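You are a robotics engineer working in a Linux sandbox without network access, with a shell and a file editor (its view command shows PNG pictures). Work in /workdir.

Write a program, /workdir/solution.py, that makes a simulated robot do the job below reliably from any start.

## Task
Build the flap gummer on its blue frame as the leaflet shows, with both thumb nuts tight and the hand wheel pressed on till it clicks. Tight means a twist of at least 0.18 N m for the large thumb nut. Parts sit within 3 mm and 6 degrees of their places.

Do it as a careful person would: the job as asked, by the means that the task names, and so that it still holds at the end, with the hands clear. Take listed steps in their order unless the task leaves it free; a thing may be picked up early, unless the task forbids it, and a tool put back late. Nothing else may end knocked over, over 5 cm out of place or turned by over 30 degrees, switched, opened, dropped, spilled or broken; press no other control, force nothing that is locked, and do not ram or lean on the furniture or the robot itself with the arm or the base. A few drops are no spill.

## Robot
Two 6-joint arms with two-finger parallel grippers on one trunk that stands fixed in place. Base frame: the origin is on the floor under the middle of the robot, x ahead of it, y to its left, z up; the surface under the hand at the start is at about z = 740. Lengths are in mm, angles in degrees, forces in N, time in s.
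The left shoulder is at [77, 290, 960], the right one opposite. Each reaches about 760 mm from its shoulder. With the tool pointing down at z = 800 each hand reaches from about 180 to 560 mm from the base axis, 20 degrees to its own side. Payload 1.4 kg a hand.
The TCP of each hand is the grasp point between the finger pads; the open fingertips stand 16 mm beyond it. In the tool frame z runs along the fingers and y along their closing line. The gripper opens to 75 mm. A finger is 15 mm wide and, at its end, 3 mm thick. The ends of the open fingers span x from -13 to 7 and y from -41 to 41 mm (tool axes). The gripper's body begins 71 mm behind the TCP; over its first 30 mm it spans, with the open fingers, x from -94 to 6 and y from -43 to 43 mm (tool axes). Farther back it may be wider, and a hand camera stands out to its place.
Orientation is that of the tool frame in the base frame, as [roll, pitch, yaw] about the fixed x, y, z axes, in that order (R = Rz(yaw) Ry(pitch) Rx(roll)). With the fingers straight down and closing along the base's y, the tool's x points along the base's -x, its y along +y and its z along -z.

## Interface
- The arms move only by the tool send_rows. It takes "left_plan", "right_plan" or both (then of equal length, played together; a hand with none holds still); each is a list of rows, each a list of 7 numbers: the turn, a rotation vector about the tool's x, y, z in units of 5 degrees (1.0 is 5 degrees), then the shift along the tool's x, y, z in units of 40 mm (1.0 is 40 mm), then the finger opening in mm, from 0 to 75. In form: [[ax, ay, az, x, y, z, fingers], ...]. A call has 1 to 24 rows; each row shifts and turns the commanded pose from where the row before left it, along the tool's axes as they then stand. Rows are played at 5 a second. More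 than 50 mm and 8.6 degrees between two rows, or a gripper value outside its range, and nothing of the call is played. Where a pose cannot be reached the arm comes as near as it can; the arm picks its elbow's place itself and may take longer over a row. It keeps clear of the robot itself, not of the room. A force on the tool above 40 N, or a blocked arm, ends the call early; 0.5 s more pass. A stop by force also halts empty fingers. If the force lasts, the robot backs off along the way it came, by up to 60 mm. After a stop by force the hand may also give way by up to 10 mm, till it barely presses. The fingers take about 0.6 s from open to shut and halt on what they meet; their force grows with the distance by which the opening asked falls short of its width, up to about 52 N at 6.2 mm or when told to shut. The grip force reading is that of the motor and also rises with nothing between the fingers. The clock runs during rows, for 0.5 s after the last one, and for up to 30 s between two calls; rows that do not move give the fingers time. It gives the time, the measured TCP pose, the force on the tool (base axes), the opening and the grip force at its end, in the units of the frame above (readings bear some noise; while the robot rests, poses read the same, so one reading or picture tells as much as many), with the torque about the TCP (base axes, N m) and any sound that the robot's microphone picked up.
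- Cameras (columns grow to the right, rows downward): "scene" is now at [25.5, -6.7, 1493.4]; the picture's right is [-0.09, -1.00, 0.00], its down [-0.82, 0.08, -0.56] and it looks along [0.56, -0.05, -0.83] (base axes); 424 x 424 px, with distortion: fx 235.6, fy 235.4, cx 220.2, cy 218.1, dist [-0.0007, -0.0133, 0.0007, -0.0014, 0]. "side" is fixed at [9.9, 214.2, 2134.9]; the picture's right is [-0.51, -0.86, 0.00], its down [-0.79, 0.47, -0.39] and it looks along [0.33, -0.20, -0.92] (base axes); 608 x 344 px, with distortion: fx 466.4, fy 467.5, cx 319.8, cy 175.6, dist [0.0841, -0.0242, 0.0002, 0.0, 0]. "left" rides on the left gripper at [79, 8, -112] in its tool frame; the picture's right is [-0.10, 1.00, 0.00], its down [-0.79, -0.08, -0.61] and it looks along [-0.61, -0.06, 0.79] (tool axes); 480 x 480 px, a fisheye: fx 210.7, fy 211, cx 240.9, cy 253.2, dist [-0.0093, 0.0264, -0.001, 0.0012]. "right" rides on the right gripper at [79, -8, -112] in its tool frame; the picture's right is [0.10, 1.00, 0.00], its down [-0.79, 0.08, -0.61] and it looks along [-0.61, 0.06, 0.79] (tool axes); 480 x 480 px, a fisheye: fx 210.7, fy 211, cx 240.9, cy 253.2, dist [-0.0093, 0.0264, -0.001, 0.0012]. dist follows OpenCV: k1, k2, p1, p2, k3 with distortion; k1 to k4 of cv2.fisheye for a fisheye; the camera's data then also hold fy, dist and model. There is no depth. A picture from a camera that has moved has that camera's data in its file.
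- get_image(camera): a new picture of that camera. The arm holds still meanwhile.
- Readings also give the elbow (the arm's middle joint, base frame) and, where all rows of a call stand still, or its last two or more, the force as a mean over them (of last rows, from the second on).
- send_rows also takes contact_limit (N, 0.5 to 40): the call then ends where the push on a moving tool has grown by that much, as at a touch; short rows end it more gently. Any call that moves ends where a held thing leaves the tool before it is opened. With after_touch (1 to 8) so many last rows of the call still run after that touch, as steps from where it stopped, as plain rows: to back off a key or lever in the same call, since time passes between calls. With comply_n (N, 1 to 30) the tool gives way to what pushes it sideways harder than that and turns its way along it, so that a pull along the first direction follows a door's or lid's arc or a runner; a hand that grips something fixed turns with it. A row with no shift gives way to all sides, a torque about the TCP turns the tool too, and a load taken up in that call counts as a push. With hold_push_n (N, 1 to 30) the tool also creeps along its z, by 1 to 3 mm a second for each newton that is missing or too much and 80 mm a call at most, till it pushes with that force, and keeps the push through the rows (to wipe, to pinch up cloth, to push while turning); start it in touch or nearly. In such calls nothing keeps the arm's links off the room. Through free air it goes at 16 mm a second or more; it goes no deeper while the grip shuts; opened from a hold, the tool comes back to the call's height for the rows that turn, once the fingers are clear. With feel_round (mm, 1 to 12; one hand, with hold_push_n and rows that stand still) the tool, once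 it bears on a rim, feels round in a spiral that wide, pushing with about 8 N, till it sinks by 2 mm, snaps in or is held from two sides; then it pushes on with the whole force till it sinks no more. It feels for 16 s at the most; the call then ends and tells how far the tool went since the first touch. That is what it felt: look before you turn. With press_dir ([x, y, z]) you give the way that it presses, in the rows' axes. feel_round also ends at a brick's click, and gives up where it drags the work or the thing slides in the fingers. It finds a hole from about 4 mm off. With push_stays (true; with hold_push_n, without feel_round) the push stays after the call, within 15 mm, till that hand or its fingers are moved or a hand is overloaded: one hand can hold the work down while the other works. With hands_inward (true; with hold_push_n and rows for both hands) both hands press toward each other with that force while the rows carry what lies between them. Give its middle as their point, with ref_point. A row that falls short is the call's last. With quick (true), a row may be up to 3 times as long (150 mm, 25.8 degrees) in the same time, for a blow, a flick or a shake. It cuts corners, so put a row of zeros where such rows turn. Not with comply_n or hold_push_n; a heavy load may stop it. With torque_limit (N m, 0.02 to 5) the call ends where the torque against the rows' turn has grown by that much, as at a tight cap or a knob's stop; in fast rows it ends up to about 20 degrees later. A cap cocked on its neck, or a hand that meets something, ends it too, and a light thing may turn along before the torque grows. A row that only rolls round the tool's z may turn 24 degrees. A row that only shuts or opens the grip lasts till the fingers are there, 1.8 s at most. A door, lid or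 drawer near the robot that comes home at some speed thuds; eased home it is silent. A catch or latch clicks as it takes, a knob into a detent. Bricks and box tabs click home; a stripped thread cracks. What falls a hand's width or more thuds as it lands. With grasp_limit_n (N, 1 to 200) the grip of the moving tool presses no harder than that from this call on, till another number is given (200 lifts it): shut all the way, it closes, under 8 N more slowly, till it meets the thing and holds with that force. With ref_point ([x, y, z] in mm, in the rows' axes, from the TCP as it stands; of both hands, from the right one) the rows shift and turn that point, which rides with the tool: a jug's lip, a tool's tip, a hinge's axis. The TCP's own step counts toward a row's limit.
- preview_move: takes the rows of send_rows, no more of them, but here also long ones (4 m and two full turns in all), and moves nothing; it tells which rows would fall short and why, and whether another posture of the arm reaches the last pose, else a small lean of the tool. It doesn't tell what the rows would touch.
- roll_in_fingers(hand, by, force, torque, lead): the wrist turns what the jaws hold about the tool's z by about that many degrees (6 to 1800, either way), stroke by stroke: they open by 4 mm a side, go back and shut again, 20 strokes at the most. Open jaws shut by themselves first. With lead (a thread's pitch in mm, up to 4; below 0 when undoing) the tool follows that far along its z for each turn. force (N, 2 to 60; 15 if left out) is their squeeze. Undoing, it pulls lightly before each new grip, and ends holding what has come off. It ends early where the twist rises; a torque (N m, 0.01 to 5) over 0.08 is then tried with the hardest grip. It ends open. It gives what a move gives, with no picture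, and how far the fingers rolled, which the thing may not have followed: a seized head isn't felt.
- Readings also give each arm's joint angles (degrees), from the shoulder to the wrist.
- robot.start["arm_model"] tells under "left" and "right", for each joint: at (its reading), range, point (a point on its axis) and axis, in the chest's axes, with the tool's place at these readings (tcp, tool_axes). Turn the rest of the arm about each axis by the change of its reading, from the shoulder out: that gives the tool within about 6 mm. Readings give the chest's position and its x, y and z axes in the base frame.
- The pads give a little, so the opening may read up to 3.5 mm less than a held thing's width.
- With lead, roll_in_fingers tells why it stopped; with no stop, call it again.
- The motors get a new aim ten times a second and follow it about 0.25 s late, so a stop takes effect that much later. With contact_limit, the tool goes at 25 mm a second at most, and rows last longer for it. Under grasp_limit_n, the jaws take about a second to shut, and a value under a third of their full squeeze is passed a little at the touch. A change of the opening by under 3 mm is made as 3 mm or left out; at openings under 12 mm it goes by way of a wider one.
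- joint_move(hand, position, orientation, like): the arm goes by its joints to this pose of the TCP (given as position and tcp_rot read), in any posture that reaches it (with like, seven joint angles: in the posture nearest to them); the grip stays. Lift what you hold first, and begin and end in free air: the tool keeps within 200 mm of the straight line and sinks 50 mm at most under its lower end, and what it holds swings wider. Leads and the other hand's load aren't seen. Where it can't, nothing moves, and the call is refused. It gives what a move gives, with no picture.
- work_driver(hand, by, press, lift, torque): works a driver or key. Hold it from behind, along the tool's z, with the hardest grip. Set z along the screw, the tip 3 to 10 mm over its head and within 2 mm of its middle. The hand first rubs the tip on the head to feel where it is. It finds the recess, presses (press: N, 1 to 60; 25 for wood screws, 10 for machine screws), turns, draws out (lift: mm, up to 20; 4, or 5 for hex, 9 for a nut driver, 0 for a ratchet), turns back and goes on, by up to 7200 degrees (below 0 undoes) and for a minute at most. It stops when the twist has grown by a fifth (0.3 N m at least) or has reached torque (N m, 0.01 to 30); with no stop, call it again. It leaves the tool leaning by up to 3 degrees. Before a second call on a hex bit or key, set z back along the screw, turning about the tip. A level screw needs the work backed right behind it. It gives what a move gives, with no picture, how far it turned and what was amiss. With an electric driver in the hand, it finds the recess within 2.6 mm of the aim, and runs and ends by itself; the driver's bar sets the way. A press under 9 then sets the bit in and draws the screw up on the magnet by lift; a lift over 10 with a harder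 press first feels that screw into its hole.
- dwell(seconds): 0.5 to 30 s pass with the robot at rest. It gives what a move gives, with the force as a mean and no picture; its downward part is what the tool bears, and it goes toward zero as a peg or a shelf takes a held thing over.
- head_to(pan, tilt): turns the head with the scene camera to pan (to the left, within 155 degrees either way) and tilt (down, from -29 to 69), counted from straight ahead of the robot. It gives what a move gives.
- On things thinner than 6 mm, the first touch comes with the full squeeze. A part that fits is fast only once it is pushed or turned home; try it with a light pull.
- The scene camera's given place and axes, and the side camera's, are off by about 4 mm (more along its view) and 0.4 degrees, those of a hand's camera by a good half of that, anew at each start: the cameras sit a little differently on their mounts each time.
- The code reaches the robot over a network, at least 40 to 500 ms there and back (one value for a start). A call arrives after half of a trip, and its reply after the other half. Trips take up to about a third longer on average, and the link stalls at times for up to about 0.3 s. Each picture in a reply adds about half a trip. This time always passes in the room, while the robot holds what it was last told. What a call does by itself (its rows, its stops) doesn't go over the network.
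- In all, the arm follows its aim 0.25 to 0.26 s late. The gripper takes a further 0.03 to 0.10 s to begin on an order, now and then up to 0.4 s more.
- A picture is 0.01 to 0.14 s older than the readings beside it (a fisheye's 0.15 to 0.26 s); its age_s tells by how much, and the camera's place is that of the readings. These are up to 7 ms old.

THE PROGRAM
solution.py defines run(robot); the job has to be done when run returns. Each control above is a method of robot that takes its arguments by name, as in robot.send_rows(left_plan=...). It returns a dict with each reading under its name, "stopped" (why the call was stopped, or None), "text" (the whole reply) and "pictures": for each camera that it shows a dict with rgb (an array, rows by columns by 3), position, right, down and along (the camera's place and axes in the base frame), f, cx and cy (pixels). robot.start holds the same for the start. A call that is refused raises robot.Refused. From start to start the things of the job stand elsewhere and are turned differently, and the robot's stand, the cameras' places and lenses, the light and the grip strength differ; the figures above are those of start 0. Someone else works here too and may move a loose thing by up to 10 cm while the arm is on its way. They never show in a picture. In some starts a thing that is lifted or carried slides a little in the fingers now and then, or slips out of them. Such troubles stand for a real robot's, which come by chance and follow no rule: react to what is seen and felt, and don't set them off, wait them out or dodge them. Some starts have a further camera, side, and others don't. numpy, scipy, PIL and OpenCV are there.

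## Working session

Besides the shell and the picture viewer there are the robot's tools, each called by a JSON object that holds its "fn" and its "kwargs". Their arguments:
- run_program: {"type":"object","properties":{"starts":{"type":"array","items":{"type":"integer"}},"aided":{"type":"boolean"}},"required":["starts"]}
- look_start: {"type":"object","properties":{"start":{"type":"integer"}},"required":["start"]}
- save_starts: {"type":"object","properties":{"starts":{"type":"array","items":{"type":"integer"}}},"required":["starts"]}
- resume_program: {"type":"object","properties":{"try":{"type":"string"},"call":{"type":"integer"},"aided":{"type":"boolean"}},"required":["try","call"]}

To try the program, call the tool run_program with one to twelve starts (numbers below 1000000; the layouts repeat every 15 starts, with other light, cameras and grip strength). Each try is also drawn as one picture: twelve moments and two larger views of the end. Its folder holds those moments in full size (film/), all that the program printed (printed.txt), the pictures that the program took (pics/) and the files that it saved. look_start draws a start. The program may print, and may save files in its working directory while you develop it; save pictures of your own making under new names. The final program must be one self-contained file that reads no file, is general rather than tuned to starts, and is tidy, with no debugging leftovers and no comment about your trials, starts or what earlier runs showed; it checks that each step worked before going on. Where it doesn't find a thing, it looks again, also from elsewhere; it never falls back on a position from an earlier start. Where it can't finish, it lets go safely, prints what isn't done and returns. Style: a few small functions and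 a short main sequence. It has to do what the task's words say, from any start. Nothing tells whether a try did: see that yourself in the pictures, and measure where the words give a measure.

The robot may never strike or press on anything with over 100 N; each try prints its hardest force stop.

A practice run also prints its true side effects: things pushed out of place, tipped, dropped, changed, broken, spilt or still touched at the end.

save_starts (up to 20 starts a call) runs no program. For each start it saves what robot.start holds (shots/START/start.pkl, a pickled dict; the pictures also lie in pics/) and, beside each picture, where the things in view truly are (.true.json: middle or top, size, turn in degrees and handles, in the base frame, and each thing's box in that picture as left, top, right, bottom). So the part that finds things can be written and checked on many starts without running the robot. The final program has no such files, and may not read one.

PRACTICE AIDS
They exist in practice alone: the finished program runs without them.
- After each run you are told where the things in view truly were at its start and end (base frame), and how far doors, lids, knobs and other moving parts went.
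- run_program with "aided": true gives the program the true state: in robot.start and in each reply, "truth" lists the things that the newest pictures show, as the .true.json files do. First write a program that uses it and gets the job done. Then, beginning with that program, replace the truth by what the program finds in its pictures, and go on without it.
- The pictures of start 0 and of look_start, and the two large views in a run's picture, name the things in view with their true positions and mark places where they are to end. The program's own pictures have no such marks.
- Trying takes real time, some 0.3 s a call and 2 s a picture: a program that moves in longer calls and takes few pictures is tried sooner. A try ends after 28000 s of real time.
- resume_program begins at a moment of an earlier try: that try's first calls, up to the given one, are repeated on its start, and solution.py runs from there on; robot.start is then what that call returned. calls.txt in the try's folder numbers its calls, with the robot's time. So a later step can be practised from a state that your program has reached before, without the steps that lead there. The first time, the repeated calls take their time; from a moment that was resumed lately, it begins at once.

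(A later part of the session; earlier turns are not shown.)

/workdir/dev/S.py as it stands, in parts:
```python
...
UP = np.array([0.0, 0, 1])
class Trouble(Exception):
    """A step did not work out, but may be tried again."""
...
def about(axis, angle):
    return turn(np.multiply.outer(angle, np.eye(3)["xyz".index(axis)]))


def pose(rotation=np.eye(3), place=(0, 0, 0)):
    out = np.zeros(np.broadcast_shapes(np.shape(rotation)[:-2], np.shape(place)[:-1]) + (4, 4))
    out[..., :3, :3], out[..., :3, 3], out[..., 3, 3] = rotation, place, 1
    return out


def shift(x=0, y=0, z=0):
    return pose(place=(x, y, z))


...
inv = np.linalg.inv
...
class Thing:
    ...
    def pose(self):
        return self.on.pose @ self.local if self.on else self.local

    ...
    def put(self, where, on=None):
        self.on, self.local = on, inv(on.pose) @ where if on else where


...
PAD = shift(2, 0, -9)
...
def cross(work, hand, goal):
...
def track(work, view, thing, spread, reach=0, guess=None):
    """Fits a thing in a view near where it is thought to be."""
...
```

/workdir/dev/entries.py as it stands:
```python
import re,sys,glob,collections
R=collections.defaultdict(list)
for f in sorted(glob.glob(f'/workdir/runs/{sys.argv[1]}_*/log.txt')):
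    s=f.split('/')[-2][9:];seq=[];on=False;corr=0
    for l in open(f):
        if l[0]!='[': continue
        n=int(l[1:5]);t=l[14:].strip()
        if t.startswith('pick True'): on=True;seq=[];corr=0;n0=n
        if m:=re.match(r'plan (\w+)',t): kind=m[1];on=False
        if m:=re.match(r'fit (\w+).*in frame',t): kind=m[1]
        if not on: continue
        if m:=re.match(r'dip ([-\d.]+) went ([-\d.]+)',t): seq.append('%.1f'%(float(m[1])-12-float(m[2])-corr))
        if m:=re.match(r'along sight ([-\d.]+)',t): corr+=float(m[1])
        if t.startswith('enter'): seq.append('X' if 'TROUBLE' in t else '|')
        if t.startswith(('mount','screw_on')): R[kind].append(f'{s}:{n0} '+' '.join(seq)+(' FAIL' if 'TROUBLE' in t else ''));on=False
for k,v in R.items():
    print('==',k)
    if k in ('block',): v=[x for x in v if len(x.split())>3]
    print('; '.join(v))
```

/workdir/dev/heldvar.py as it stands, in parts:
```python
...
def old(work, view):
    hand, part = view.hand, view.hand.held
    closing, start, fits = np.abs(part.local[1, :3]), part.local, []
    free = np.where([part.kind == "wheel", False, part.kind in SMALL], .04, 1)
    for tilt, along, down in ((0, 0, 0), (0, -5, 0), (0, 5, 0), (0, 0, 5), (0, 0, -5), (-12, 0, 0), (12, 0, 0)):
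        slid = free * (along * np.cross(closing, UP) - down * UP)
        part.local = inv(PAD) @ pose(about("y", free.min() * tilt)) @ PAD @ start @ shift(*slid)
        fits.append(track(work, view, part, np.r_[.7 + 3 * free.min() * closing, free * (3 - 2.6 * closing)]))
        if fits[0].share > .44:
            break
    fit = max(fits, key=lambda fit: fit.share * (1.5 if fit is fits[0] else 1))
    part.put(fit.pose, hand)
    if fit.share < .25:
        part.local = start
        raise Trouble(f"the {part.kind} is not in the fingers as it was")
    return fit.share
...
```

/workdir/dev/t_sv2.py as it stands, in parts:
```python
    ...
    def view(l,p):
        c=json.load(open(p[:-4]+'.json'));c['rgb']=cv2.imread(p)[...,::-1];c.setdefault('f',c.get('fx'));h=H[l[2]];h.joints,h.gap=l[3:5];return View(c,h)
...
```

```bash
cd /workdir && cat >> dev/heldvar.py <<'EOF'
def disc(st=.2,sz=3,gain=1.25,enough=.62,alts=((0, -5, 0), (0, 5, 0), (0, 0, 5), (0, 0, -5)),tilts=(-5,5,-10,10,-16,16)):
  def f(work, view):
    hand, part = view.hand, view.hand.held
    closing, start, fits = np.abs(part.local[1, :3]), part.local, []
    for tilt, along, down in ((0, 0, 0), *alts, *[(t,0,0) for t in tilts]):
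        slid = along * np.cross(closing, UP) - down * UP
        part.local = inv(PAD) @ pose(about("y", tilt)) @ PAD @ start @ shift(*slid)
        guess=hand.pose@inv(PAD) @ pose(about("y", tilt)) @ PAD @ part.taken @ shift(*slid)
        fits.append(track(work, view, part, np.r_[np.where(closing>.7,st,.7), np.where(closing>.7,.4,[3,3,sz])],0,guess));fits[-1].guess=guess
        if fits[0].share > enough:
            break
    fit = max(fits, key=lambda fit: fit.share * (gain if fit is fits[0] else 1))
    part.put(fit.pose, hand)
    if fit.share < .25:
        part.local = start
        raise Trouble(f"the {part.kind} is not in the fingers as it was")
    if fit is not fits[0]: part.taken=part.local
    return fit.share
  return f
EOF
(NORISE=1 V=1 ./py dev/heldtest.py 023 "wiper" "disc()" > /tmp/a.txt &  NORISE=1 ./py dev/heldtest.py 023 "wiper" "disc(sz=1)" "disc(sz=.3)" > /tmp/b.txt; wait); cat /tmp/a.txt /tmp/b.txt | sed 's/  */ /g; s/\[ /[/g; s/ \]/]/g' | cut -c1-330
```

```text
45 wiper 
45 wiper 341:[0.4 -0.5 -1.2 -0.8]0.65 343:[0.3 -0.7 -0.1 -0.5]0.68 348:[-0.3 -0.6 -1.2 0.2]0.61 355:[0.5 -0.5 -1. -0.8]0.63
46 wiper 
46 wiper 479:[0.8 0.4 1.7 -0.4]0.68 482:[0.7 0.7 2.3 -1.]0.69 484:[1. 1.3 -0.1 -0.2]0.72 488:[0.2 0.3 -0.5 0.1]0.71
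48 wiper 477:[1.3 -0.4 0.1 -0.1]0.73 479:[1. 0.2 -0.6 -0.3]0.79 485:[-0. -0.2 0.3 -0.3]0.69
50 wiper 364:[-0.1 0.3 0.2 0.3]0.61 367:[0.4 0.5 -0.3 -0.5]0.58 373:[-0.2 0.4 -1.1 0.3]0.68
51 wiper 
51 wiper 
51 wiper 423:[-0.4 -1.1 1.7 -0.4]0.67 425:[-0.3 -0.5 -0.5 0.8]0.72 429:[-0.3 -0.4 -1.3 0.6]0.70 435:[-0.2 -0.5 -2.2 -0.2]0.70
55 wiper 400:[1.1 0.2 -0.4 1.1]0.82 402:[4.4 -1.4 11. -0.7]0.66 407:[1. -0.2 1.1 -0.8]0.81 416:[4.7 -1.6 -5.3 -0.]0.60 418:[5. 1. -16.2 4.7]0.77 422:[10.6 -4.5 -7.4 8.5]0.60 428:[10.5 -3.8 -10. 9.4]0.63 431:[3.1 2.6 -22.8 7.7]0.67 436:[0.1 0.2 3.9 0.8]0.67 445:[-0.7 0.6 3.4 1.5]0.74 449:[0.4 -1.1 5.4 -1.3]0.73 454:[0.4 -1.8 4.1 
55 wiper 489:[1.3 1.3 -4.2 -0.]0.81 492:[-0.9 1. -3.3 -0.8]0.72 496:[1.3 1.4 -0. 1.6]0.82 501:[0.6 0.6 3.6 -1.2]0.63 508:[0.8 0.9 3.4 -0.8]0.66 517:[0.4 1.4 3. -1.7]0.59 522:[0.6 0.9 3.5 -2.3]0.61 531:[1.3 1.4 3.9 -1.5]0.62 539:[-0. 1.3 3.2 -2.8]0.61 548:[0.5 1.4 3.3 -2.6]0.60 552:[0.6 1.3 3.5 -2.7]0.61 559:[0.5 1.4 3. -1.5]0.61
55 wiper 607:[-0.8 0.7 -4.4 0.8]0.74 609:[-0.3 0.3 -3.7 -1.3]0.79 615:[2.5 -0.2 4.6 0.8]0.76 622:[-0.4 0.2 6.4 -1.4]0.67 627:[0.6 0.5 6. -1.9]0.64 636:[-0.4 0.6 -2.3 1.6]0.63 638:[-0.6 0.9 -3.6 1.3]0.65 644:[-1.5 1.1 -4.9 1.6]0.66 651:[-0.8 0.6 -1.7 0.4]0.62 660:[2.1 -0.1 7.4 -0.5]0.57 667:[1. 0.5 2.9 -1.4]0.57 677:[-1.2 0.9 3. 
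55 wiper 718:[1.6 0.4 3.6 -0.5]0.76 720:[1.7 0.3 2. -1.]0.56 727:[1.1 0.3 8.1 -3.4]0.74 737:[-1.4 0.8 4.8 -3.9]0.60 744:[1.4 -0.1 6.2 -1.4]0.61 755:[0.5 0.1 -1.2 -0.3]0.77 766:[0.7 1.1 -0.6 0.3]0.77 773:[0.6 0.3 0.1 -0.6]0.77 784:[0.6 0.5 0.9 -0.6]0.69 791:[0.1 0.5 1.7 -0.6]0.72 802:[0.4 0.4 0.1 -0.4]0.73 813:[0.8 0.5 -0.1 0.1]0
55 wiper 880:[-0.3 0.3 -2.6 1.6]0.82 883:[2.8 -0.2 5.2 1.3]0.71 889:[-0.2 0.4 -2.1 0.]0.85 896:[-0.2 0.5 -2.4 -1.7]0.69 903:[1.2 0.2 -7.3 0.3]0.62 913:[-3.4 1.5 -7.3 4.2]0.68 920:[-4.2 2.5 -7.9 3.1]0.71 930:[-3.5 2.3 -1.1 -1.5]0.75 937:[2.4 -2. 8.4 3.9]0.68
55 wiper 987:[0.6 -0.9 4.9 2.2]0.70 990:[-0.1 0.2 0.2 -0.9]0.72 998:[0. 0.6 -0.9 0.2]0.64 1007:[-0.3 0. -7.9 1.6]0.63 1014:[0.7 -0.3 -7. 0.5]0.63 1023:[-0.5 0.5 -11.5 3.]0.62 1030:[1. -0.2 -11.9 3.2]0.58 1039:[-0.9 0.1 -12. 2.9]0.63 1048:[0.4 -0. -12.5 3.8]0.61 1057:[-0.5 0.3 -11. 3.]0.66 1060:[-1. 0.3 -12.3 3.2]0.59 1063:[-1. 0
56 wiper 414:[-0.7 -0.6 3.2 -0.6]0.61 417:[-0.2 -0.1 -1.4 -0.3]0.65 423:[-0.2 0.3 -2. 0.5]0.60
57 wiper 453:[-0.3 0.4 2.5 -0.4]0.57 456:[0.4 -0. 1.1 -0.3]0.62 463:[-0.1 0.2 0.9 -0.5]0.73
58 wiper 683:[0.6 0. 1.9 1.1]0.77 686:[0.5 0.1 -0.9 -0.]0.70 689:[0.2 0.5 1.9 1.]0.76 696:[0.2 0.7 0.4 0.8]0.86 699:[0.9 0.2 1.3 0.7]0.60 704:[0.3 0.1 -4.1 0.2]0.69
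64 wiper 
64 wiper 444:[0. 0. -0.1 0.5]0.57 446:[-0.3 -0.6 -1.7 0.5]0.60 448:[0.5 0.3 -1.4 -0.3]0.58 453:[-0.3 -0.9 -0.4 -0.6]0.52 457:[-0.4 -1.3 -1.3 0.1]0.60
disc() wiper 113 mean [0.5 0.2 -0.9 0.3] rms [1.9 1. 5.5 2.2] p90 [2.4 1.4 9.7 3.2] xy>1.5: 25% >2.5: 10% share 0.67 fail 0 24s
disc(sz=1) wiper 113 mean [0.8 0.1 -2.9 1.] rms [2.4 1.2 5.9 2.9] p90 [3.1 1.4 10.2 3.7] xy>1.5: 23% >2.5: 12% share 0.65 fail 0 28s
disc(sz=.3) wiper 113 mean [0. 0.2 -3. 0.7] rms [1.5 0.9 5.9 1.9] p90 [2.3 1.4 11.2 3.6] xy>1.5: 28% >2.5: 15% share 0.63 fail 0 35s
```

```bash
cd /workdir && cat dev/lg.sh; N=70 W=190 dev/lg.sh 023_start55 388 432 | grep -v "fit frame"; grep "plan wiper" runs/023_*/log.txt | cut -c1-200
```

```text
#!/bin/bash
# compact log view: lg.sh run from to
awk -v a=${2:-0} -v b=${3:-99999} '{n=substr($0,2,4)+0} n>=a&&n<=b' /workdir/runs/$1/log.txt | grep -v -E "identify|! [a-z_]+ stops so far: [^|]*$" | sed -E "s/\('in frame', array\(/@/; s/\)\)//; s/, +/ /g; s/ +/ /g; s/\[ /[/g; s/ \]/]/g; s/-0\. /0 /g; s/\. / /g; s/\.\]/]/g; s/^\[([0-9]+) [0-9.]+\]/\1/" | cut -c1-${W:-170} | head -${N:-70}
391 fit wiper 0.89 moved [0.8 -0.4 0.1 1.7 0.7 -0.5] z -0.5 
391 fit wiper 0.52 moved [-0.1 -2.6 -179.9 22.5 -23.7 -0.3] z -0.3 
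393 fit wiper 0.81 moved [0.8 -0.7 0 -0.1 -0.1 0.5] z -0.1 
394 settle 0 calls left [0.1 -0.2 0 0.8 -0.4 -0.5]
395 grip 0/200 -> 7.4 57.9 z 30.2 F [1.7 -0.5 -0.5]
396 pick True 
400 fit wiper 0.81 moved [1.4 1 0.2 0.9 0.6 -2.2] @[1.1 1.3 -0.2 -0.9 53.6 134.1] TRUE [-3.2 42.7] foot 132 tilt 0
401 lower off [-0.3 -0.1 0 0 0.2 0.2] 
402 fit wiper 0.74 moved [-1.2 6.9 0.5 0.1 -1 8.1] @[-1.4 7 0.4 0.2 52 117.9] TRUE [1.7 45] foot 107 tilt 2
406 settle 4 calls left [-0.6 -0.1 0.2 0.4 -0.4 0]
407 fit wiper 0.81 moved [1.2 -2.3 -0.4 1.6 1.1 -5.6] @[-3.6 2.1 -0.5 -4.7 48.4 135.7] TRUE [-6.1 41.6] foot 126 tilt 6
413 settle 6 calls left [-0.4 -0.8 -0.3 -0.5 -0.1 0]
414 dip 41.5 went 29.7 F [-0.5 2.1 3.3]
415 lower off [1.4 -0.8 -0.1 -2 -2.3 2.7] 
416 fit wiper 0.64 moved [0.4 4.5 -0.2 -4.4 0.2 -3] @[1.6 5.3 0.5 -5.6 56.4 103.7] TRUE [-3.5 48.7] foot 94 tilt 5
417 settle 1 calls left [1.2 1.2 0.3 0.1 0.1 0]
418 fit wiper 0.79 moved [0.1 0.4 0 0 0 0.3] @[-1.9 2.4 -0.4 -1.6 52 109.6] TRUE [0.8 42.9] foot 107 tilt 4
419 settle 1 calls left [1.2 0.9 0.2 0 0 0]
420 dip 19.4 went 8.2 F [-2.4 3.6 2.7]
421 lower off [0.2 0.3 0.2 -0.9 -0.8 1.1] 
422 fit wiper 0.67 moved [-0.2 0.7 -0.1 -0.4 -0.2 1.1] @[0.1 0.4 -0.1 -0.5 54 109.7] TRUE [1.6 46] foot 107 tilt 2
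425 settle 3 calls left [0.2 -0.5 0 -0.4 -0.2 0]
426 dip 17.5 went 2.7 F [-1.5 1.5 4.7]
427 lower off [0.1 0.1 0 -0.3 0.8 0.2] 
428 fit wiper 0.73 moved [-0.2 4 0.2 -0.2 -0.3 5.9] @[-0.1 3.9 0.3 -0.3 52.3 115.6] TRUE [0.6 45.9] foot 106 tilt 2
430 settle 2 calls left [0.7 0.8 0.2 0.2 0.3 0]
431 fit wiper 0.73 moved [0.3 -2.7 -0.4 1.2 0.5 -4.8] @[-2.4 -0.1 -0.6 -1.5 50 112.9] TRUE [-0.1 41.9] foot 107 tilt 5
runs/023_start45/log.txt:[ 106  219.4] plan wiper 18.3 l w8.2 t10 c0 [390. 341.]>[524. 432.] q[ 16.  58. -23. -46.   3.  16.] || l w8.2 t20 c0 [524. 432.]>[498. 187.] q[-12.  44. -10. -39. -19. -75.] 
runs/023_start45/log.txt:[ 317  611.4] plan wiper 9.6 l w8.2 t10 c0 [527. 433.]>[486. 142.] q[-22.  48. -17. -32. -10. -83.] 
runs/023_start45/log.txt:[ 329  630.2] plan wiper 12.4 l w8.2 t30 c0 [523. 456.]>[486. 142.] q[-14.  49. -18. -30. -30. -91.] 
runs/023_start46/log.txt:[ 105  209.4] plan wiper 19.6 r w8.2 t30 c0 [350. 172.]>[ 416. -616.] q[-36.  55. -16. -42. -29. -84.] || r w8.2 t10 c0 [ 416. -616.]>[378.  38.] q[ 47.  50. -20. -38.   7.  4
runs/023_start46/log.txt:[ 460  905.7] plan wiper 9.5 r w8.2 t10 c0 [ 418. -619.]>[380.  21.] q[ 45.  47. -16. -40.   7.  32.] 
runs/023_start48/log.txt:[ 464  887.5] plan wiper 9.4 l w8.2 t10 c0 [311. 335.]>[392.  13.] q[-44.  43.  -9. -40.  -8. -67.] 
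runs/023_start50/log.txt:[ 350  746.8] plan wiper 13.0 l w8.2 t30 c0 [352. 290.]>[ 431. -110.] q[-45.  53. -23. -56. -13. -21.] 
runs/023_start51/log.txt:[ 102  199.1] plan wiper 21.5 r w8.2 t30 c0 [340. 189.]>[ 396. -640.] q[-42.  46.   3. -69. -22. -43.] || r w8.2 t0 c0 [ 396. -640.]>[474. -25.] q[  28.   55.  -28.  -27.    1
runs/023_start51/log.txt:[ 386  726.5] plan wiper 23.6 r w8.2 t45 c0 [ 397. -644.]>[400. 240.] q[ 56.  66. -28. -83.   3.   4.] || l w8.2 t30 c0 [400. 240.]>[462. -44.] q[-37.  54. -27. -47. -25. -52.
runs/023_start51/log.txt:[ 408  775.9] plan wiper 12.3 l w8.2 t30 c0 [402. 241.]>[462. -44.] q[-37.  54. -27. -47. -25. -52.] 
runs/023_start55/log.txt:[ 387  868.6] plan wiper 17.8 l w8.2 t20 c0 [290. 136.]>[347. 114.] q[-47.  43.  -1. -30.  13. -43.] 
runs/023_start55/log.txt:[ 476 1047.6] plan wiper 16.0 l w8.2 t0 c0 [294. 132.]>[345. 119.] q[-27.  21.  27. -50.  -1. 116.] 
runs/023_start55/log.txt:[ 593 1275.8] plan wiper 18.9 l w8.2 t0 c5 [296. 132.]>[346. 113.] q[-21.  19.  32. -53.  -2. 110.] 
runs/023_start55/log.txt:[ 703 1486.6] plan wiper 19.1 l w8.2 t0 c5 [297. 133.]>[347. 114.] q[-21.  19.  32. -53.  -2. 110.] 
runs/023_start55/log.txt:[ 865 1788.8] plan wiper 20.0 l w8.2 t0 c5 [298. 132.]>[345. 117.] q[-21.  19.  32. -52.  -1. 109.] 
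runs/023_start55/log.txt:[ 956 1971.1] plan wiper 19.0 l w8.2 t0 c5 [297. 135.]>[348. 113.] q[-21.  19.  31. -53.  -1. 110.] 
runs/023_start55/log.txt:[ 974 2004.8] plan wiper 20.0 l w8.2 t10 c0 [296. 129.]>[348. 113.] q[-36.  25.  22. -54. -10. -54.] 
runs/023_start56/log.txt:[ 400  752.0] plan wiper 11.3 l w8.2 t20 c0 [360. 187.]>[447. -48.] q[-39.  59. -38. -34. -18. -53.] 
runs/023_start57/log.txt:[ 437 1011.6] plan wiper 9.6 l w8.2 t20 c0 [392. 361.]>[411. -72.] q[-45.  52. -25. -44. -10. -31.] 
runs/023_start58/log.txt:[ 671 1370.1] plan wiper 9.2 l w8.2 t10 c0 [327. 341.]>[347.  46.] q[-41.  33.  10. -44.  -9. -58.] 
runs/023_start64/log.txt:[ 409  991.4] plan wiper 17.7 l w8.2 t0 c0 [353. 227.]>[348. 140.] q[-20.  30.  28. -58.  -2.  84.] || r w8.2 t20 c0 [348. 140.]>[ 451. -120.] q[ 23.  39.  -2. -47.  20.  73.]
runs/023_start64/log.txt:[ 428 1037.7] plan wiper 9.2 r w8.2 t20 c0 [349. 139.]>[ 451. -120.] q[ 23.  39.  -2. -47.  20.  73.] 
```

```bash
cd /workdir && ./py dev/entries.py 023 | cut -c1-1900; ./py dev/dips.py 023 fence,cap | cut -c1-130 | sed 's/  */ /g' | head -70
```

```text
== block
56:444 0.6 -11.2 |; 57:340 -3.0 -7.4 |
== trough
45:258 -11.4 | -10.9 | -4.7 |; 46:385 -10.6 | -12.2 | -5.8 |; 48:398 -11.9 | -15.6 | -5.1 |; 50:287 -6.6 | -10.2 | -4.9 |; 51:312 -11.3 | -12.0 | -5.8 |; 55:313 -9.3 | -13.0 | -5.4 |; 56:336 -10.6 | -10.4 | -6.7 |; 57:367 -14.9 | -10.0 | -5.5 |; 58:430 -12.5 | -6.0 | X FAIL; 58:473 -13.5 | -11.1 | -4.8 |; 64:336 -13.1 | -13.3 | -6.7 |
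== brass
45:298 -11.9 | -9.3 |; 46:437 -10.3 | -6.3 |; 48:440 -10.6 | -8.7 |; 50:330 -13.8 | -9.4 |; 51:367 -13.4 | -11.7 |; 55:358 -10.0 | -8.4 |; 56:374 -9.4 | -9.7 |; 57:413 -12.1 | -5.8 |; 58:517  FAIL; 58:537 -9.0 | 2.4 3.5 4.7 4.3 5.0 3.2 4.5 4.5 X FAIL; 58:643 -10.4 | -7.7 |; 64:382 -10.6 | -7.7 |
== wiper
45:337 -12.4 | -9.1 | -8.7 | -8.1 |; 46:475 -12.0 | -7.8 |; 48:473 -10.1 | -5.3 |; 50:360 -8.2 | -6.9 |; 51:419 -6.0 | -8.5 | -11.7 | -6.4 |; 55:396 -0.2 -0.8 2.8 6.2 6.1 5.2 4.1 8.1 X FAIL; 55:485 -11.5 | 9.3 8.8 8.2 8.1 7.3 7.5 7.6 7.8 X FAIL; 55:603 -3.1 -4.7 -10.3 | 11.2 18.1 X FAIL; 55:714 -11.3 | 7.6 -3.5 -3.3 -3.5 -3.3 -3.4 -2.9 -2.2 X FAIL; 55:876 -10.7 | 32.2 34.2 X FAIL; 55:983 -10.7 | -3.7 -2.4 0.4 -1.0 0.6 0.6 0.1 1.8 X FAIL; 56:411 -5.4 | -5.7 |; 57:449 -9.1 | -5.5 |; 58:680 -9.5 | -4.1 -5.1 |; 64:441 -11.8 | -10.0 |
== red
45:484 -6.2 |; 46:568 -9.4 |; 48:614 -9.6 |; 50:477 -11.0 |; 51:558 -5.8 |; 55:1159 -5.9 |; 56:610 -14.8 |; 57:560 -11.7 |; 58:777 -10.4 |; 64:529 -11.3 |
== cap
45:562 -10.0 | -8.4 |; 45:624 2.3 -4.4 | -6.1 |; 46:597 -9.7 | -8.1 |; 46:664 -10.1 | -9.3 |; 48:649 -9.5 | -8.7 |; 48:699 3.0 -5.5 | -6.8 |; 50:508 1.4 -12.0 | -8.5 |; 50:546 -11.9 | -6.9 | -11.4 | -9.2 | -28.1 | -12.8 | -9.6 | -6.8 | FAIL; 50:674 -11.7 | -8.4 |; 51:586 1.9 -4.4 | -5.9 |; 51:626 -11.3 | -9.1 |; 56:638 0.4 -7.8 | -6.7 |; 56:704 -10.9 | -9.2 |; 57:592 -12.2 | -10.8 |; 57:633 -9.4 | -6.9 | -9.6 | -8.2 | -10.4 | -9.2 | -9.8 | -8.5 |; 58:803 5.6 5.6 4.9 3.8 5.4 5.0 5.9 -10.8 | -6.2 |; 58:884 -13.4 | -9.8 |; 64:566 1.8 -7.6 | -7.7 |; 64:605 1.4 -9.6 | -9.0 |
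== buffer
45:683 -12.0 |; 45:734 1.1 X FAIL; 45:777 -7.2 |; 46:705 0.3 -0.4 -11.3 |; 46:756 -12.5 |; 48:750 -10.8 |; 48:775 1.5 -6.2 |; 50:714 -10.2 |; 50:772 1.7 -10.6 |; 51:656 -8.0 |; 51:683 -9.7 |; 56:737 1.2 0.4 1.1 2.2 1.0 1.6 1.5 2.7 X FAIL; 56:828 1.1 0.9 0.4 1.7 0.8 -9.0 |; 56:900 -14.5 |; 57:742 -9.8 |; 57:770 -8.7 |; 58:916 -12.0 |; 58:946 -8.2 |; 64:644 -11.4 |; 64:672 -9.3 |
== nut
45:826 2.5 3.0 -0.0 |; 45:998 -1.4 3.2 2.2 -1.9 -2.8 -1.9 1.9 2.6 X FAIL; 45:1101 -2.9 |; 46:790 13.1 13.3 12.7 12.3 12.9 13.8 13.3 13.4 X FAIL; 46:976 -2.5 |; 48:825 -3.3 |; 50:810 -2.5 |; 51:730 -2.9 |; 51:910 1.1 -3.6 |; 56:924 1.0 -2.1 |; 56:1122 -3.1 |; 57:798 -1.2 -2.5 2.4 -1.2 3.4 -0.4 4.6 -0.2 X FAIL; 58:976 0.7 -3.4 |; 64:704 -3.0 |; 64:820 1.5 -2.0 |
== table
50:1042 0.4 -3.1 -8.9 |; 51:1132 -13.3 |
== fence
50:1102 0.5 -0.8 -1.5 -0.8 0.3 -0.4 0.5 -1.0 X FAIL; 51:1192 -10.7 |; 51:1222 -11.0 |
45 570 cap z 144>127.0 planned [ 0.1 -1.4] got [-1. -0.7] dq [ 0. 2.4 0.1 -0.4 0.2 -0.1] yaw -0.5
45 585 cap z 126>111.5 planned [-0.3 -2.3] got [-0.9 -1.2] dq [ 0.1 1.9 0.1 -0.5 0.1 0. ] yaw -0.9
45 632 cap z 140>139.3 planned [-0.1 -0.1] got [-0.5 -0.6] dq [ 0.1 0.2 -0. 0. 0.1 0.1] yaw 0.3
45 636 cap z 140>130.3 planned [ 1.3 -0.8] got [ 0.3 -0.5] dq [-0. 1. 0.2 -0.4 0.1 0.1] yaw -0.0
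45 644 cap z 128>111.5 planned [ 2. -0.9] got [ 0.4 -0. ] dq [ 0. 1.9 -0. -0.5 -0. -0.1] yaw 0.6
46 611 cap z 142>127.2 planned [-2.8 2. ] got [-1.8 1.4] dq [ 0.1 2.3 -0.2 -0.2 -0.2 -0.1] yaw -0.4
46 625 cap z 127>111.9 planned [-2.8 1.9] got [-2.5 0.3] dq [-0.1 2.2 -0. -0.3 -0. 0. ] yaw -0.5
46 676 cap z 143>126.9 planned [0.1 2. ] got [0.1 1.2] dq [ 0. 2.4 -0.1 -0.2 -0. -0.1] yaw 0.8
46 685 cap z 127>110.7 planned [0.2 2.9] got [-0.1 1.4] dq [ 0. 2.3 0.1 -0.6 -0.1 0.1] yaw -0.2
48 664 cap z 144>127.5 planned [-1.8 0.8] got [-0.6 0.8] dq [ 0.1 2.4 0.1 -0.3 0.1 0. ] yaw -0.3
48 680 cap z 127>111.3 planned [-2.4 1. ] got [-1.2 0.5] dq [ 0. 2.4 -0. -0.4 -0. -0. ] yaw 1.1
48 709 cap z 142>140.0 planned [-0.2 -0.8] got [-0.3 -0.8] dq [ 0. 0.5 -0.2 0.1 -0.1 -0.1] yaw -1.3
48 714 cap z 145>128.5 planned [-0.1 1. ] got [0.3 1.5] dq [ 0.1 2.1 0.2 -0.1 -0. -0.1] yaw 0.0
48 730 cap z 127>110.2 planned [-0.4 2.9] got [-0.7 1.7] dq [-0. 2.2 0.1 -0.4 -0.1 0. ] yaw 0.1
50 522 cap z 143>138.4 planned [ 0.4 -0.3] got [ 0.4 -0.1] dq [-0. 0.8 -0.3 0.3 0. -0. ] yaw -0.1
50 525 cap z 145>123.7 planned [0. 2.6] got [-0.7 1.8] dq [-0.1 2.9 0. -0.3 -0. -0. ] yaw 0.2
50 531 cap z 126>110.0 planned [-0.3 2.2] got [-0.1 0.7] dq [ 0. 2.2 -0. -0.4 0.1 0.1] yaw 1.0
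50 554 cap z 147>125.1 planned [-0.1 2. ] got [0.3 1.7] dq [ 0. 2.8 0.1 -0.3 0. 0. ] yaw 0.4
50 558 cap z 125>113.1 planned [0.1 1.3] got [0.2 0.7] dq [-0. 1.5 0.1 -0.3 0. 0. ] yaw 0.4
50 580 cap z 143>125.6 planned [-1.4 1.2] got [-0.9 1. ] dq [ 0.1 2.2 0.1 -0.2 -0.1 -0.1] yaw 0.1
50 585 cap z 125>110.8 planned [-0.1 1.8] got [0.4 0.7] dq [-0. 1.8 0. -0.4 0.1 0. ] yaw 0.1
50 610 cap z 108>108.9 planned [-0. -1.4] got [ 0.5 -2.4] dq [ 0.1 -0. -0.2 -0.1 -0.1 -0. ] yaw -0.4
50 619 cap z 107>107.2 planned [ 0.3 -1.3] got [ 0.6 -2.1] dq [ 0. -0. 0. -0.2 -0. -0.1] yaw -0.3
50 635 cap z 146>127.4 planned [-0.1 1.7] got [-0.2 1.3] dq [-0. 2.5 -0.1 -0.1 -0. 0. ] yaw 0.2
50 644 cap z 135>113.2 planned [0.1 2.9] got [1. 0.6] dq [ 0. 2.8 0.1 -0.8 0.1 -0. ] yaw 0.2
50 688 cap z 141>125.4 planned [-0.7 1.8] got [-1. 2.] dq [-0.1 1.8 0.2 -0.2 0.1 -0.1] yaw 0.9
50 697 cap z 127>111.6 planned [-1. 2.4] got [-1.2 1.2] dq [-0. 2.1 -0.3 -0.1 -0.1 0. ] yaw 1.2
50 1115 fence z 98>84.0 planned [ 0.1 -0.5] got [ 1. -0.1] dq [ 0.1 2.1 -0.8 0.6 0. -0.1] yaw -1.0
50 1126 fence z 89>82.4 planned [0.3 0.6] got [ 1.5 -0.1] dq [ 0.1 1.1 -0.6 0.3 0.2 -0.1] yaw 0.8
50 1133 fence z 93>82.9 planned [1.5 0.3] got [1.6 0.3] dq [ 0. 1.8 -1. 0.8 -0. -0. ] yaw 1.0
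50 1144 fence z 96>84.3 planned [-1.2 -0.1] got [-0.3 -0.8] dq [ 0.1 1.9 -1. 0.5 0.1 -0.2] yaw 0.1
50 1158 fence z 108>84.7 planned [-0.2 0.7] got [0.4 0.1] dq [ 0. 3.8 -1.8 1.1 0.1 -0.2] yaw -0.2
50 1174 fence z 124>83.0 planned [ 0.2 -2.4] got [ 2.1 -2.6] dq [-0. 5.8 -1.8 0.8 0.6 -0.1] yaw 0.0
50 1186 fence z 102>84.4 planned [ 2.7 -0.2] got [ 2.8 -0. ] dq [ 0. 2.5 -0.9 0.6 -0. -0. ] yaw 0.6
50 1202 fence z 97>82.1 planned [ 0.2 -0.9] got [ 3.2 -0.8] dq [ 0.1 2. -0.6 0.4 0.7 -0.1] yaw 0.2
51 598 cap z 140>138.9 planned [0. 0.1] got [-0.7 0.4] dq [ 0.1 0.3 -0.3 0.1 -0. -0. ] yaw 0.9
51 607 cap z 144>130.6 planned [ 0.8 -0.6] got [ 1. -0.6] dq [-0. 1.5 0.1 -0.1 0. -0. ] yaw 0.9
51 611 cap z 126>112.1 planned [ 1.1 -0.7] got [ 0.4 -0.4] dq [ 0. 1.6 0.1 -0.3 0.1 -0. ] yaw 0.1
51 636 cap z 142>125.6 planned [ 1.5 -2.1] got [ 1.6 -2. ] dq [ 0. 2.5 0.1 -0.1 -0.1 0. ] yaw 0.0
51 640 cap z 125>110.9 planned [ 1.7 -2.1] got [ 1.4 -1.3] dq [-0. 2.2 -0.1 -0.1 0. 0. ] yaw 0.0
51 1204 fence z 93>72.9 planned [-1.9 -2.3] got [-1.7 -0.2] dq [ 0.1 2.8 0.2 -0.7 0.1 -0.1] yaw 0.3
51 1238 fence z 89>72.7 planned [ 3.1 -3.2] got [ 1.8 -0.5] dq [-0.1 2.8 -0.1 -0.6 -0.1 0.1] yaw -0.1
56 646 cap z 139>137.4 planned [-0.2 -0.1] got [-0.9 -0.7] dq [ 0.1 0.2 0.1 -0.1 0.1 -0. ] yaw 0.9
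56 650 cap z 142>128.7 planned [ 0.7 -0.9] got [ 0.8 -1.5] dq [ 0.1 1.5 0.2 -0.1 -0.1 0. ] yaw 0.3
56 666 cap z 128>112.8 planned [ 4.5 -1.9] got [ 3.1 -0.9] dq [-0. 1.9 -0. -0.4 0.1 0.1] yaw -0.2
56 717 cap z 145>126.0 planned [ 2.2 -1.7] got [ 2. -1.5] dq [ 0. 2.9 0.1 -0.3 0. -0. ] yaw 0.1
56 721 cap z 127>110.7 planned [ 1.9 -2.1] got [ 0.8 -1.6] dq [ 0.1 2.5 0.2 -0.5 0. -0. ] yaw -0.1
57 608 cap z 142>124.8 planned [0.6 2. ] got [0.6 2. ] dq [ 0. 2.4 -0. -0.1 -0. -0. ] yaw -0.1
57 617 cap z 128>109.2 planned [-0.5 3. ] got [0.5 1.4] dq [ 0.1 2.5 0.1 -0.6 -0. -0.1] yaw -0.1
57 643 cap z 145>127.6 planned [-0.2 1.2] got [-0.2 1.4] dq [ 0. 2.2 -0.1 0. -0. -0. ] yaw 0.5
57 646 cap z 126>113.2 planned [-0.3 1.3] got [-0.6 0.3] dq [-0.1 1.6 -0. -0.2 -0.1 0.1] yaw 0.2
57 658 cap z 143>127.5 planned [-0.2 1.2] got [-0.6 0.8] dq [-0.1 2. -0.2 0.1 -0. 0. ] yaw -0.1
57 667 cap z 128>111.8 planned [-1.1 2.3] got [-0.8 0.9] dq [-0. 2. 0. -0.5 -0. 0.1] yaw -0.2
57 683 cap z 151>126.6 planned [-0.5 1. ] got [-0.5 0.8] dq [-0. 3. 0. -0.2 0.1 -0. ] yaw 0.5
57 696 cap z 128>110.8 planned [-1.4 2.1] got [-1. 0.9] dq [-0. 2.1 0. -0.4 0. 0.1] yaw -0.4
57 715 cap z 157>127.1 planned [-0.6 0.7] got [0. 0.6] dq [ 0.1 3.7 -0.1 -0.2 -0. -0. ] yaw 0.9
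57 724 cap z 129>111.4 planned [-1. 1.9] got [0.2 0.9] dq [ 0.1 2.3 -0.1 -0.3 0. 0. ] yaw -0.1
58 812 cap z 144>142.6 planned [ 0.5 -0.4] got [ 0.1 -0.5] dq [-0.1 0.7 -0.7 0.7 0. -0. ] yaw -0.2
58 815 cap z 144>142.6 planned [ 1.3 -0.7] got [ 1.7 -0.4] dq [ 0.1 0.6 -0.6 0.6 0. -0. ] yaw 0.3
58 823 cap z 143>141.9 planned [ 2. -0.3] got [2.1 0.1] dq [ 0.1 0.9 -1.1 1. 0. 0.1] yaw 0.5
58 830 cap z 143>140.8 planned [-0.7 -0.7] got [-0.6 -0.4] dq [ 0.1 0.7 -0.4 0.4 -0.1 0. ] yaw 0.5
58 835 cap z 145>142.4 planned [0.5 0.3] got [0.7 0.6] dq [ 0. 1.2 -1.1 1.1 0.1 0. ] yaw -0.2
58 839 cap z 143>142.1 planned [ 1.3 -1.4] got [ 1.4 -1.2] dq [ 0. 0.8 -0.9 0.9 0.1 0. ] yaw 0.1
58 850 cap z 144>142.9 planned [ 3.7 -0.1] got [3.9 0.1] dq [ 0.1 0.8 -0.9 0.8 -0. 0. ] yaw -0.3
58 858 cap z 145>126.2 planned [-5. 1.5] got [-4. 0.5] dq [-0. 2.8 -0. -0.4 0. -0. ] yaw 0.9
58 867 cap z 126>113.8 planned [-5.3 2.8] got [-3.3 1.3] dq [-0. 1.9 -0.1 -0.5 0.1 0. ] yaw -0.5
58 891 cap z 144>123.6 planned [-1.7 0.2] got [-2.3 0.1] dq [-0. 1.8 0.8 -0.6 0.1 -0. ] yaw -0.6
58 898 cap z 123>110.1 planned [-1.6 -0.1] got [-0.3 -0.5] dq [ 0.1 1.6 -0.2 -0.2 -0.1 0. ] yaw -0.4
64 575 cap z 141>138.9 planned [-0.5 -0. ] got [-1.3 0.3] dq [ 0.1 0.3 0. -0.2 -0. 0. ] yaw 1.1
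64 584 cap z 143>127.5 planned [ 1.7 -1.9] got [-0.2 -1.2] dq [ 0.1 2. 0.2 -0.6 0.2 -0. ] yaw -0.1
```

```bash
cd /workdir && N=60 W=150 dev/lg.sh 023_start58 537 620 | grep -E "brass|dip" | cut -c1-150; ./py dev/dips.py 023_start58 "brass roller" | sed 's/  */ /g'; V=1 ./py dev/heldtest.py 023 "red roller" none "disc(1.2,2)" | sed 's/  */ /g; s/\[ /[/g; s/ \]/]/g' | cut -c1-200
```

```text
541 fit brass roller 0.59 moved [0 0.4 0.1 -0.5 0.1 -2.6] @[-1.2 0.2 -0.1 0.1 10.7 147] TRUE [5 13.8] foot 132 tilt 90
544 fit brass roller 0.59 moved [0 -0.2 0 0.1 0 0] @[-0.5 -0.6 0.5 1.8 14.1 122.7] TRUE [11.1 13.7] foot 107 tilt 90
548 fit brass roller 0.59 moved [0 -0.9 -0.1 0.3 0.3 -2.1] @[-0.1 -0.2 0.4 -1.4 12.9 121.1] TRUE [7 14.1] foot 103 tilt 91
555 dip 17.9 went 14.9 F [-0.4 -0.8 -3.7]
557 fit brass roller 0.58 moved [0 1.2 0.1 -0.4 -0.3 2] @[-0.2 1.3 -0.5 -0.5 15.9 88.9] TRUE [8.7 16.4] foot 70 tilt 92
562 fit brass roller 0.59 moved [0 0.1 0 0.1 0 0] @[-1.1 2.1 -0.3 -2.3 13.5 90.7] TRUE [6 14] foot 69 tilt 92
563 dip 21.3 went 6.9 F [-4.0 4.2 3.3]
565 fit brass roller 0.58 moved [0 -0.2 0 0 0 0.1] @[0.2 -0.5 0.3 2.8 16 87.5] TRUE [11.8 15.9] foot 71 tilt 90
567 fit brass roller 0.58 moved [0 0.2 -0.1 0 0 -0.2] @[0 1 0 -1.3 13.6 85.7] TRUE [7 14.1] foot 67 tilt 91
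568 dip 16.9 went 1.4 F [-3.7 3.2 3.1]
570 fit brass roller 0.56 moved [0 -0.1 0 -0.1 0 0.2] @[-0.2 -0.1 0.2 0.7 14.9 90.4] TRUE [10 14.6] foot 73 tilt 90
575 fit brass roller 0.59 moved [0 0.3 -0.1 0 0 -0] @[-0.7 1.2 0.1 -2.9 11.8 90.7] TRUE [6.3 12] foot 72 tilt 91
576 dip 21.5 went 4.8 F [-4.9 5.5 3.5]
578 fit brass roller 0.60 moved [0 -0.3 0 0 0 0] @[0.4 -0.5 0.3 2.1 16.7 88.6] TRUE [10.6 16.7] foot 72 tilt 90
581 fit brass roller 0.60 moved [0 0 0.1 0 0 -0.3] @[0 0.4 0.2 -1.2 14.1 88.6] TRUE [6.9 15.1] foot 71 tilt 91
584 dip 19.7 went 3.4 F [-3.7 4.3 4.3]
586 fit brass roller 0.57 moved [0 -0.2 0 0 0 0.2] @[-0.2 -0.1 0.1 0.1 14.9 89.1] TRUE [7.8 15.3] foot 72 tilt 91
593 fit brass roller 0.57 moved [0 0.2 0 0 0 -0.2] @[-0.8 0.2 0 -1.5 12 91.2] TRUE [7.3 12.1] foot 74 tilt 91
594 dip 21.1 went 4.1 F [-3.3 2.6 3.7]
596 fit brass roller 0.58 moved [0 0 -0.1 0 0 0.3] @[0.2 -0.5 0.1 1.8 15.9 87.5] TRUE [10.8 15.7] foot 72 tilt 90
601 fit brass roller 0.60 moved [0 0.2 0 0 0 -0.3] @[0.2 0.7 -0.1 -2.4 14.4 87] TRUE [7 14.1] foot 69 tilt 91
603 dip 17.8 went 2.6 F [-3.3 4.8 3.4]
58 555 brass roller z 120>104.8 planned [2.4 1.1] got [2.5 1.7] dq [-0.1 2.2 0.1 0. 0. -0. ] yaw 0.3
58 563 brass roller z 90>83.2 planned [-0.5 -0.1] got [-0.3 -0. ] dq [-0. 1.1 -0.1 0.1 0.1 0. ] yaw -0.4
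58 568 brass roller z 86>84.6 planned [-1. -1.3] got [-0.7 -1.7] dq [ 0. 0.3 -0.1 0.1 0.1 -0. ] yaw 0.0
58 576 brass roller z 91>85.6 planned [-1.7 -2.2] got [-0.5 -2.6] dq [ 0.1 0.9 -0.2 0.2 0.2 0.1] yaw 0.2
58 584 brass roller z 89>85.2 planned [-0.3 -0.4] got [ 0. -0.] dq [-0. 0.5 0. 0.1 0.1 -0. ] yaw 0.2
58 594 brass roller z 90>86.0 planned [-0.2 -2.4] got [-0.2 -2.3] dq [-0. 0.7 -0.2 0.2 0.1 0. ] yaw -0.0
58 603 brass roller z 87>84.2 planned [-1.7 -0.1] got [-1.3 -0.1] dq [-0. 0.5 -0.1 0.1 0.1 -0.1] yaw -0.2
58 611 brass roller z 88>85.4 planned [-2.9 -3.9] got [-2.1 -4.2] dq [ 0.1 0.6 -0.1 0.2 0.1 0.1] yaw 0.3
58 622 brass roller z 90>85.4 planned [0.9 1.5] got [1.1 1.3] dq [ 0. 0.8 -0.1 0.1 0.1 -0. ] yaw 0.0
58 656 brass roller z 122>103.4 planned [1.7 1.7] got [2.3 2.3] dq [ 0. 2.8 -0.1 0.1 -0.1 -0. ] yaw -0.0
58 666 brass roller z 87>73.2 planned [1.4 2.3] got [1. 0.4] dq [ 0.1 2.1 -0.2 -0.4 -0. 0. ] yaw -0.0
45 red roller 487:[1.2 -1.7 -2.4 -0.3]0.50 490:[1.6 -1.5 -4. -0.1]0.50
46 red roller 572:[2.5 -0.7 0.4 -0.1]0.50 575:[3.6 -0.7 0.7 0.6]0.50
48 red roller 618:[4.2 -0.8 2. 0.1]0.50 620:[3.1 -1. 0.1 1.1]0.50 626:[3.5 -0.8 2.8 -0.1]0.50
50 red roller 480:[4.2 0.1 -0.8 -0.1]0.50 482:[4.6 -0.6 -1.7 0.3]0.50
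51 red roller 562:[3.3 -0.6 0.8 0.2]0.50 564:[3.9 -1.8 -0.6 0.4]0.50
55 red roller 1163:[4.6 -0.3 0.7 0.1]0.50 1165:[3.8 -0.5 0.8 0.4]0.50
56 red roller 614:[5.7 -0.3 -0.5 0.9]0.50 616:[4.9 -0.1 1.6 -0.7]0.50
57 red roller 564:[1.9 0.5 6. 0.]0.50 566:[2.1 0.4 5.7 -0.5]0.50 570:[1.9 -0.1 7.4 -0.2]0.50
58 red roller 780:[2.6 0.2 -0.4 0.]0.50 782:[3.4 0.2 -0.4 0.4]0.50
64 red roller 532:[2.7 -0. -3.4 1.]0.50 535:[3. -1.5 -4.6 0.2]0.50 542:[2.6 -0.9 -4.2 -0.1]0.50
none red roller 23 mean [3.2 -0.5 0.3 0.2] rms [3.4 0.8 3.1 0.5] p90 [4.6 1.5 5.5 0.8] xy>1.5: 100% >2.5: 78% share 0.50 fail 0 0s
45 red roller 487:[-0.1 -0.9 0.9 0.1]0.56 490:[0.3 -0.9 -0.5 -0.2]0.49
46 red roller 572:[-0.6 -0.3 5.5 -0.3]0.69 575:[0.5 -0.3 6. 0.4]0.65
48 red roller 618:[0.8 -0.6 5.6 0.7]0.66 620:[-0.5 -0.4 5.7 0.7]0.57 626:[-0.2 -0.1 7.8 0.]0.59
50 red roller 480:[-1.4 0.6 3.2 0.2]0.59 482:[-0.9 -0. 2.1 0.4]0.59
51 red roller 562:[-0.2 0.3 6.4 0.2]0.62 564:[0.4 -0.8 4.5 0.5]0.56
55 red roller 1163:[0.7 0. 5.2 0.5]0.63 1165:[-0.8 -0. 5.5 0.4]0.63
56 red roller 614:[0.9 0.1 5. 1.1]0.63 616:[0.2 0.3 6.7 -0.6]0.62
57 red roller 564:[-0.2 0.4 5.3 0.5]0.52 566:[-0.2 0.2 6.2 -0.8]0.56 570:[-0.3 -0.3 8.1 -0.7]0.54
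58 red roller 780:[0.3 0.4 2.5 0.6]0.63 782:[1.1 0.6 3.7 0.1]0.63
64 red roller 532:[-0.1 1.2 0.9 0.7]0.65 535:[0.3 -0.2 -1.3 0.5]0.68 542:[-0.2 0.3 -0.9 0.3]0.65
disc(1.2,2) red roller 23 mean [-0. -0. 4.1 0.2] rms [0.6 0.5 4.9 0.5] p90 [0.9 0.9 6.7 0.7] xy>1.5: 4% >2.5: 0% share 0.62 fail 0 8s
```

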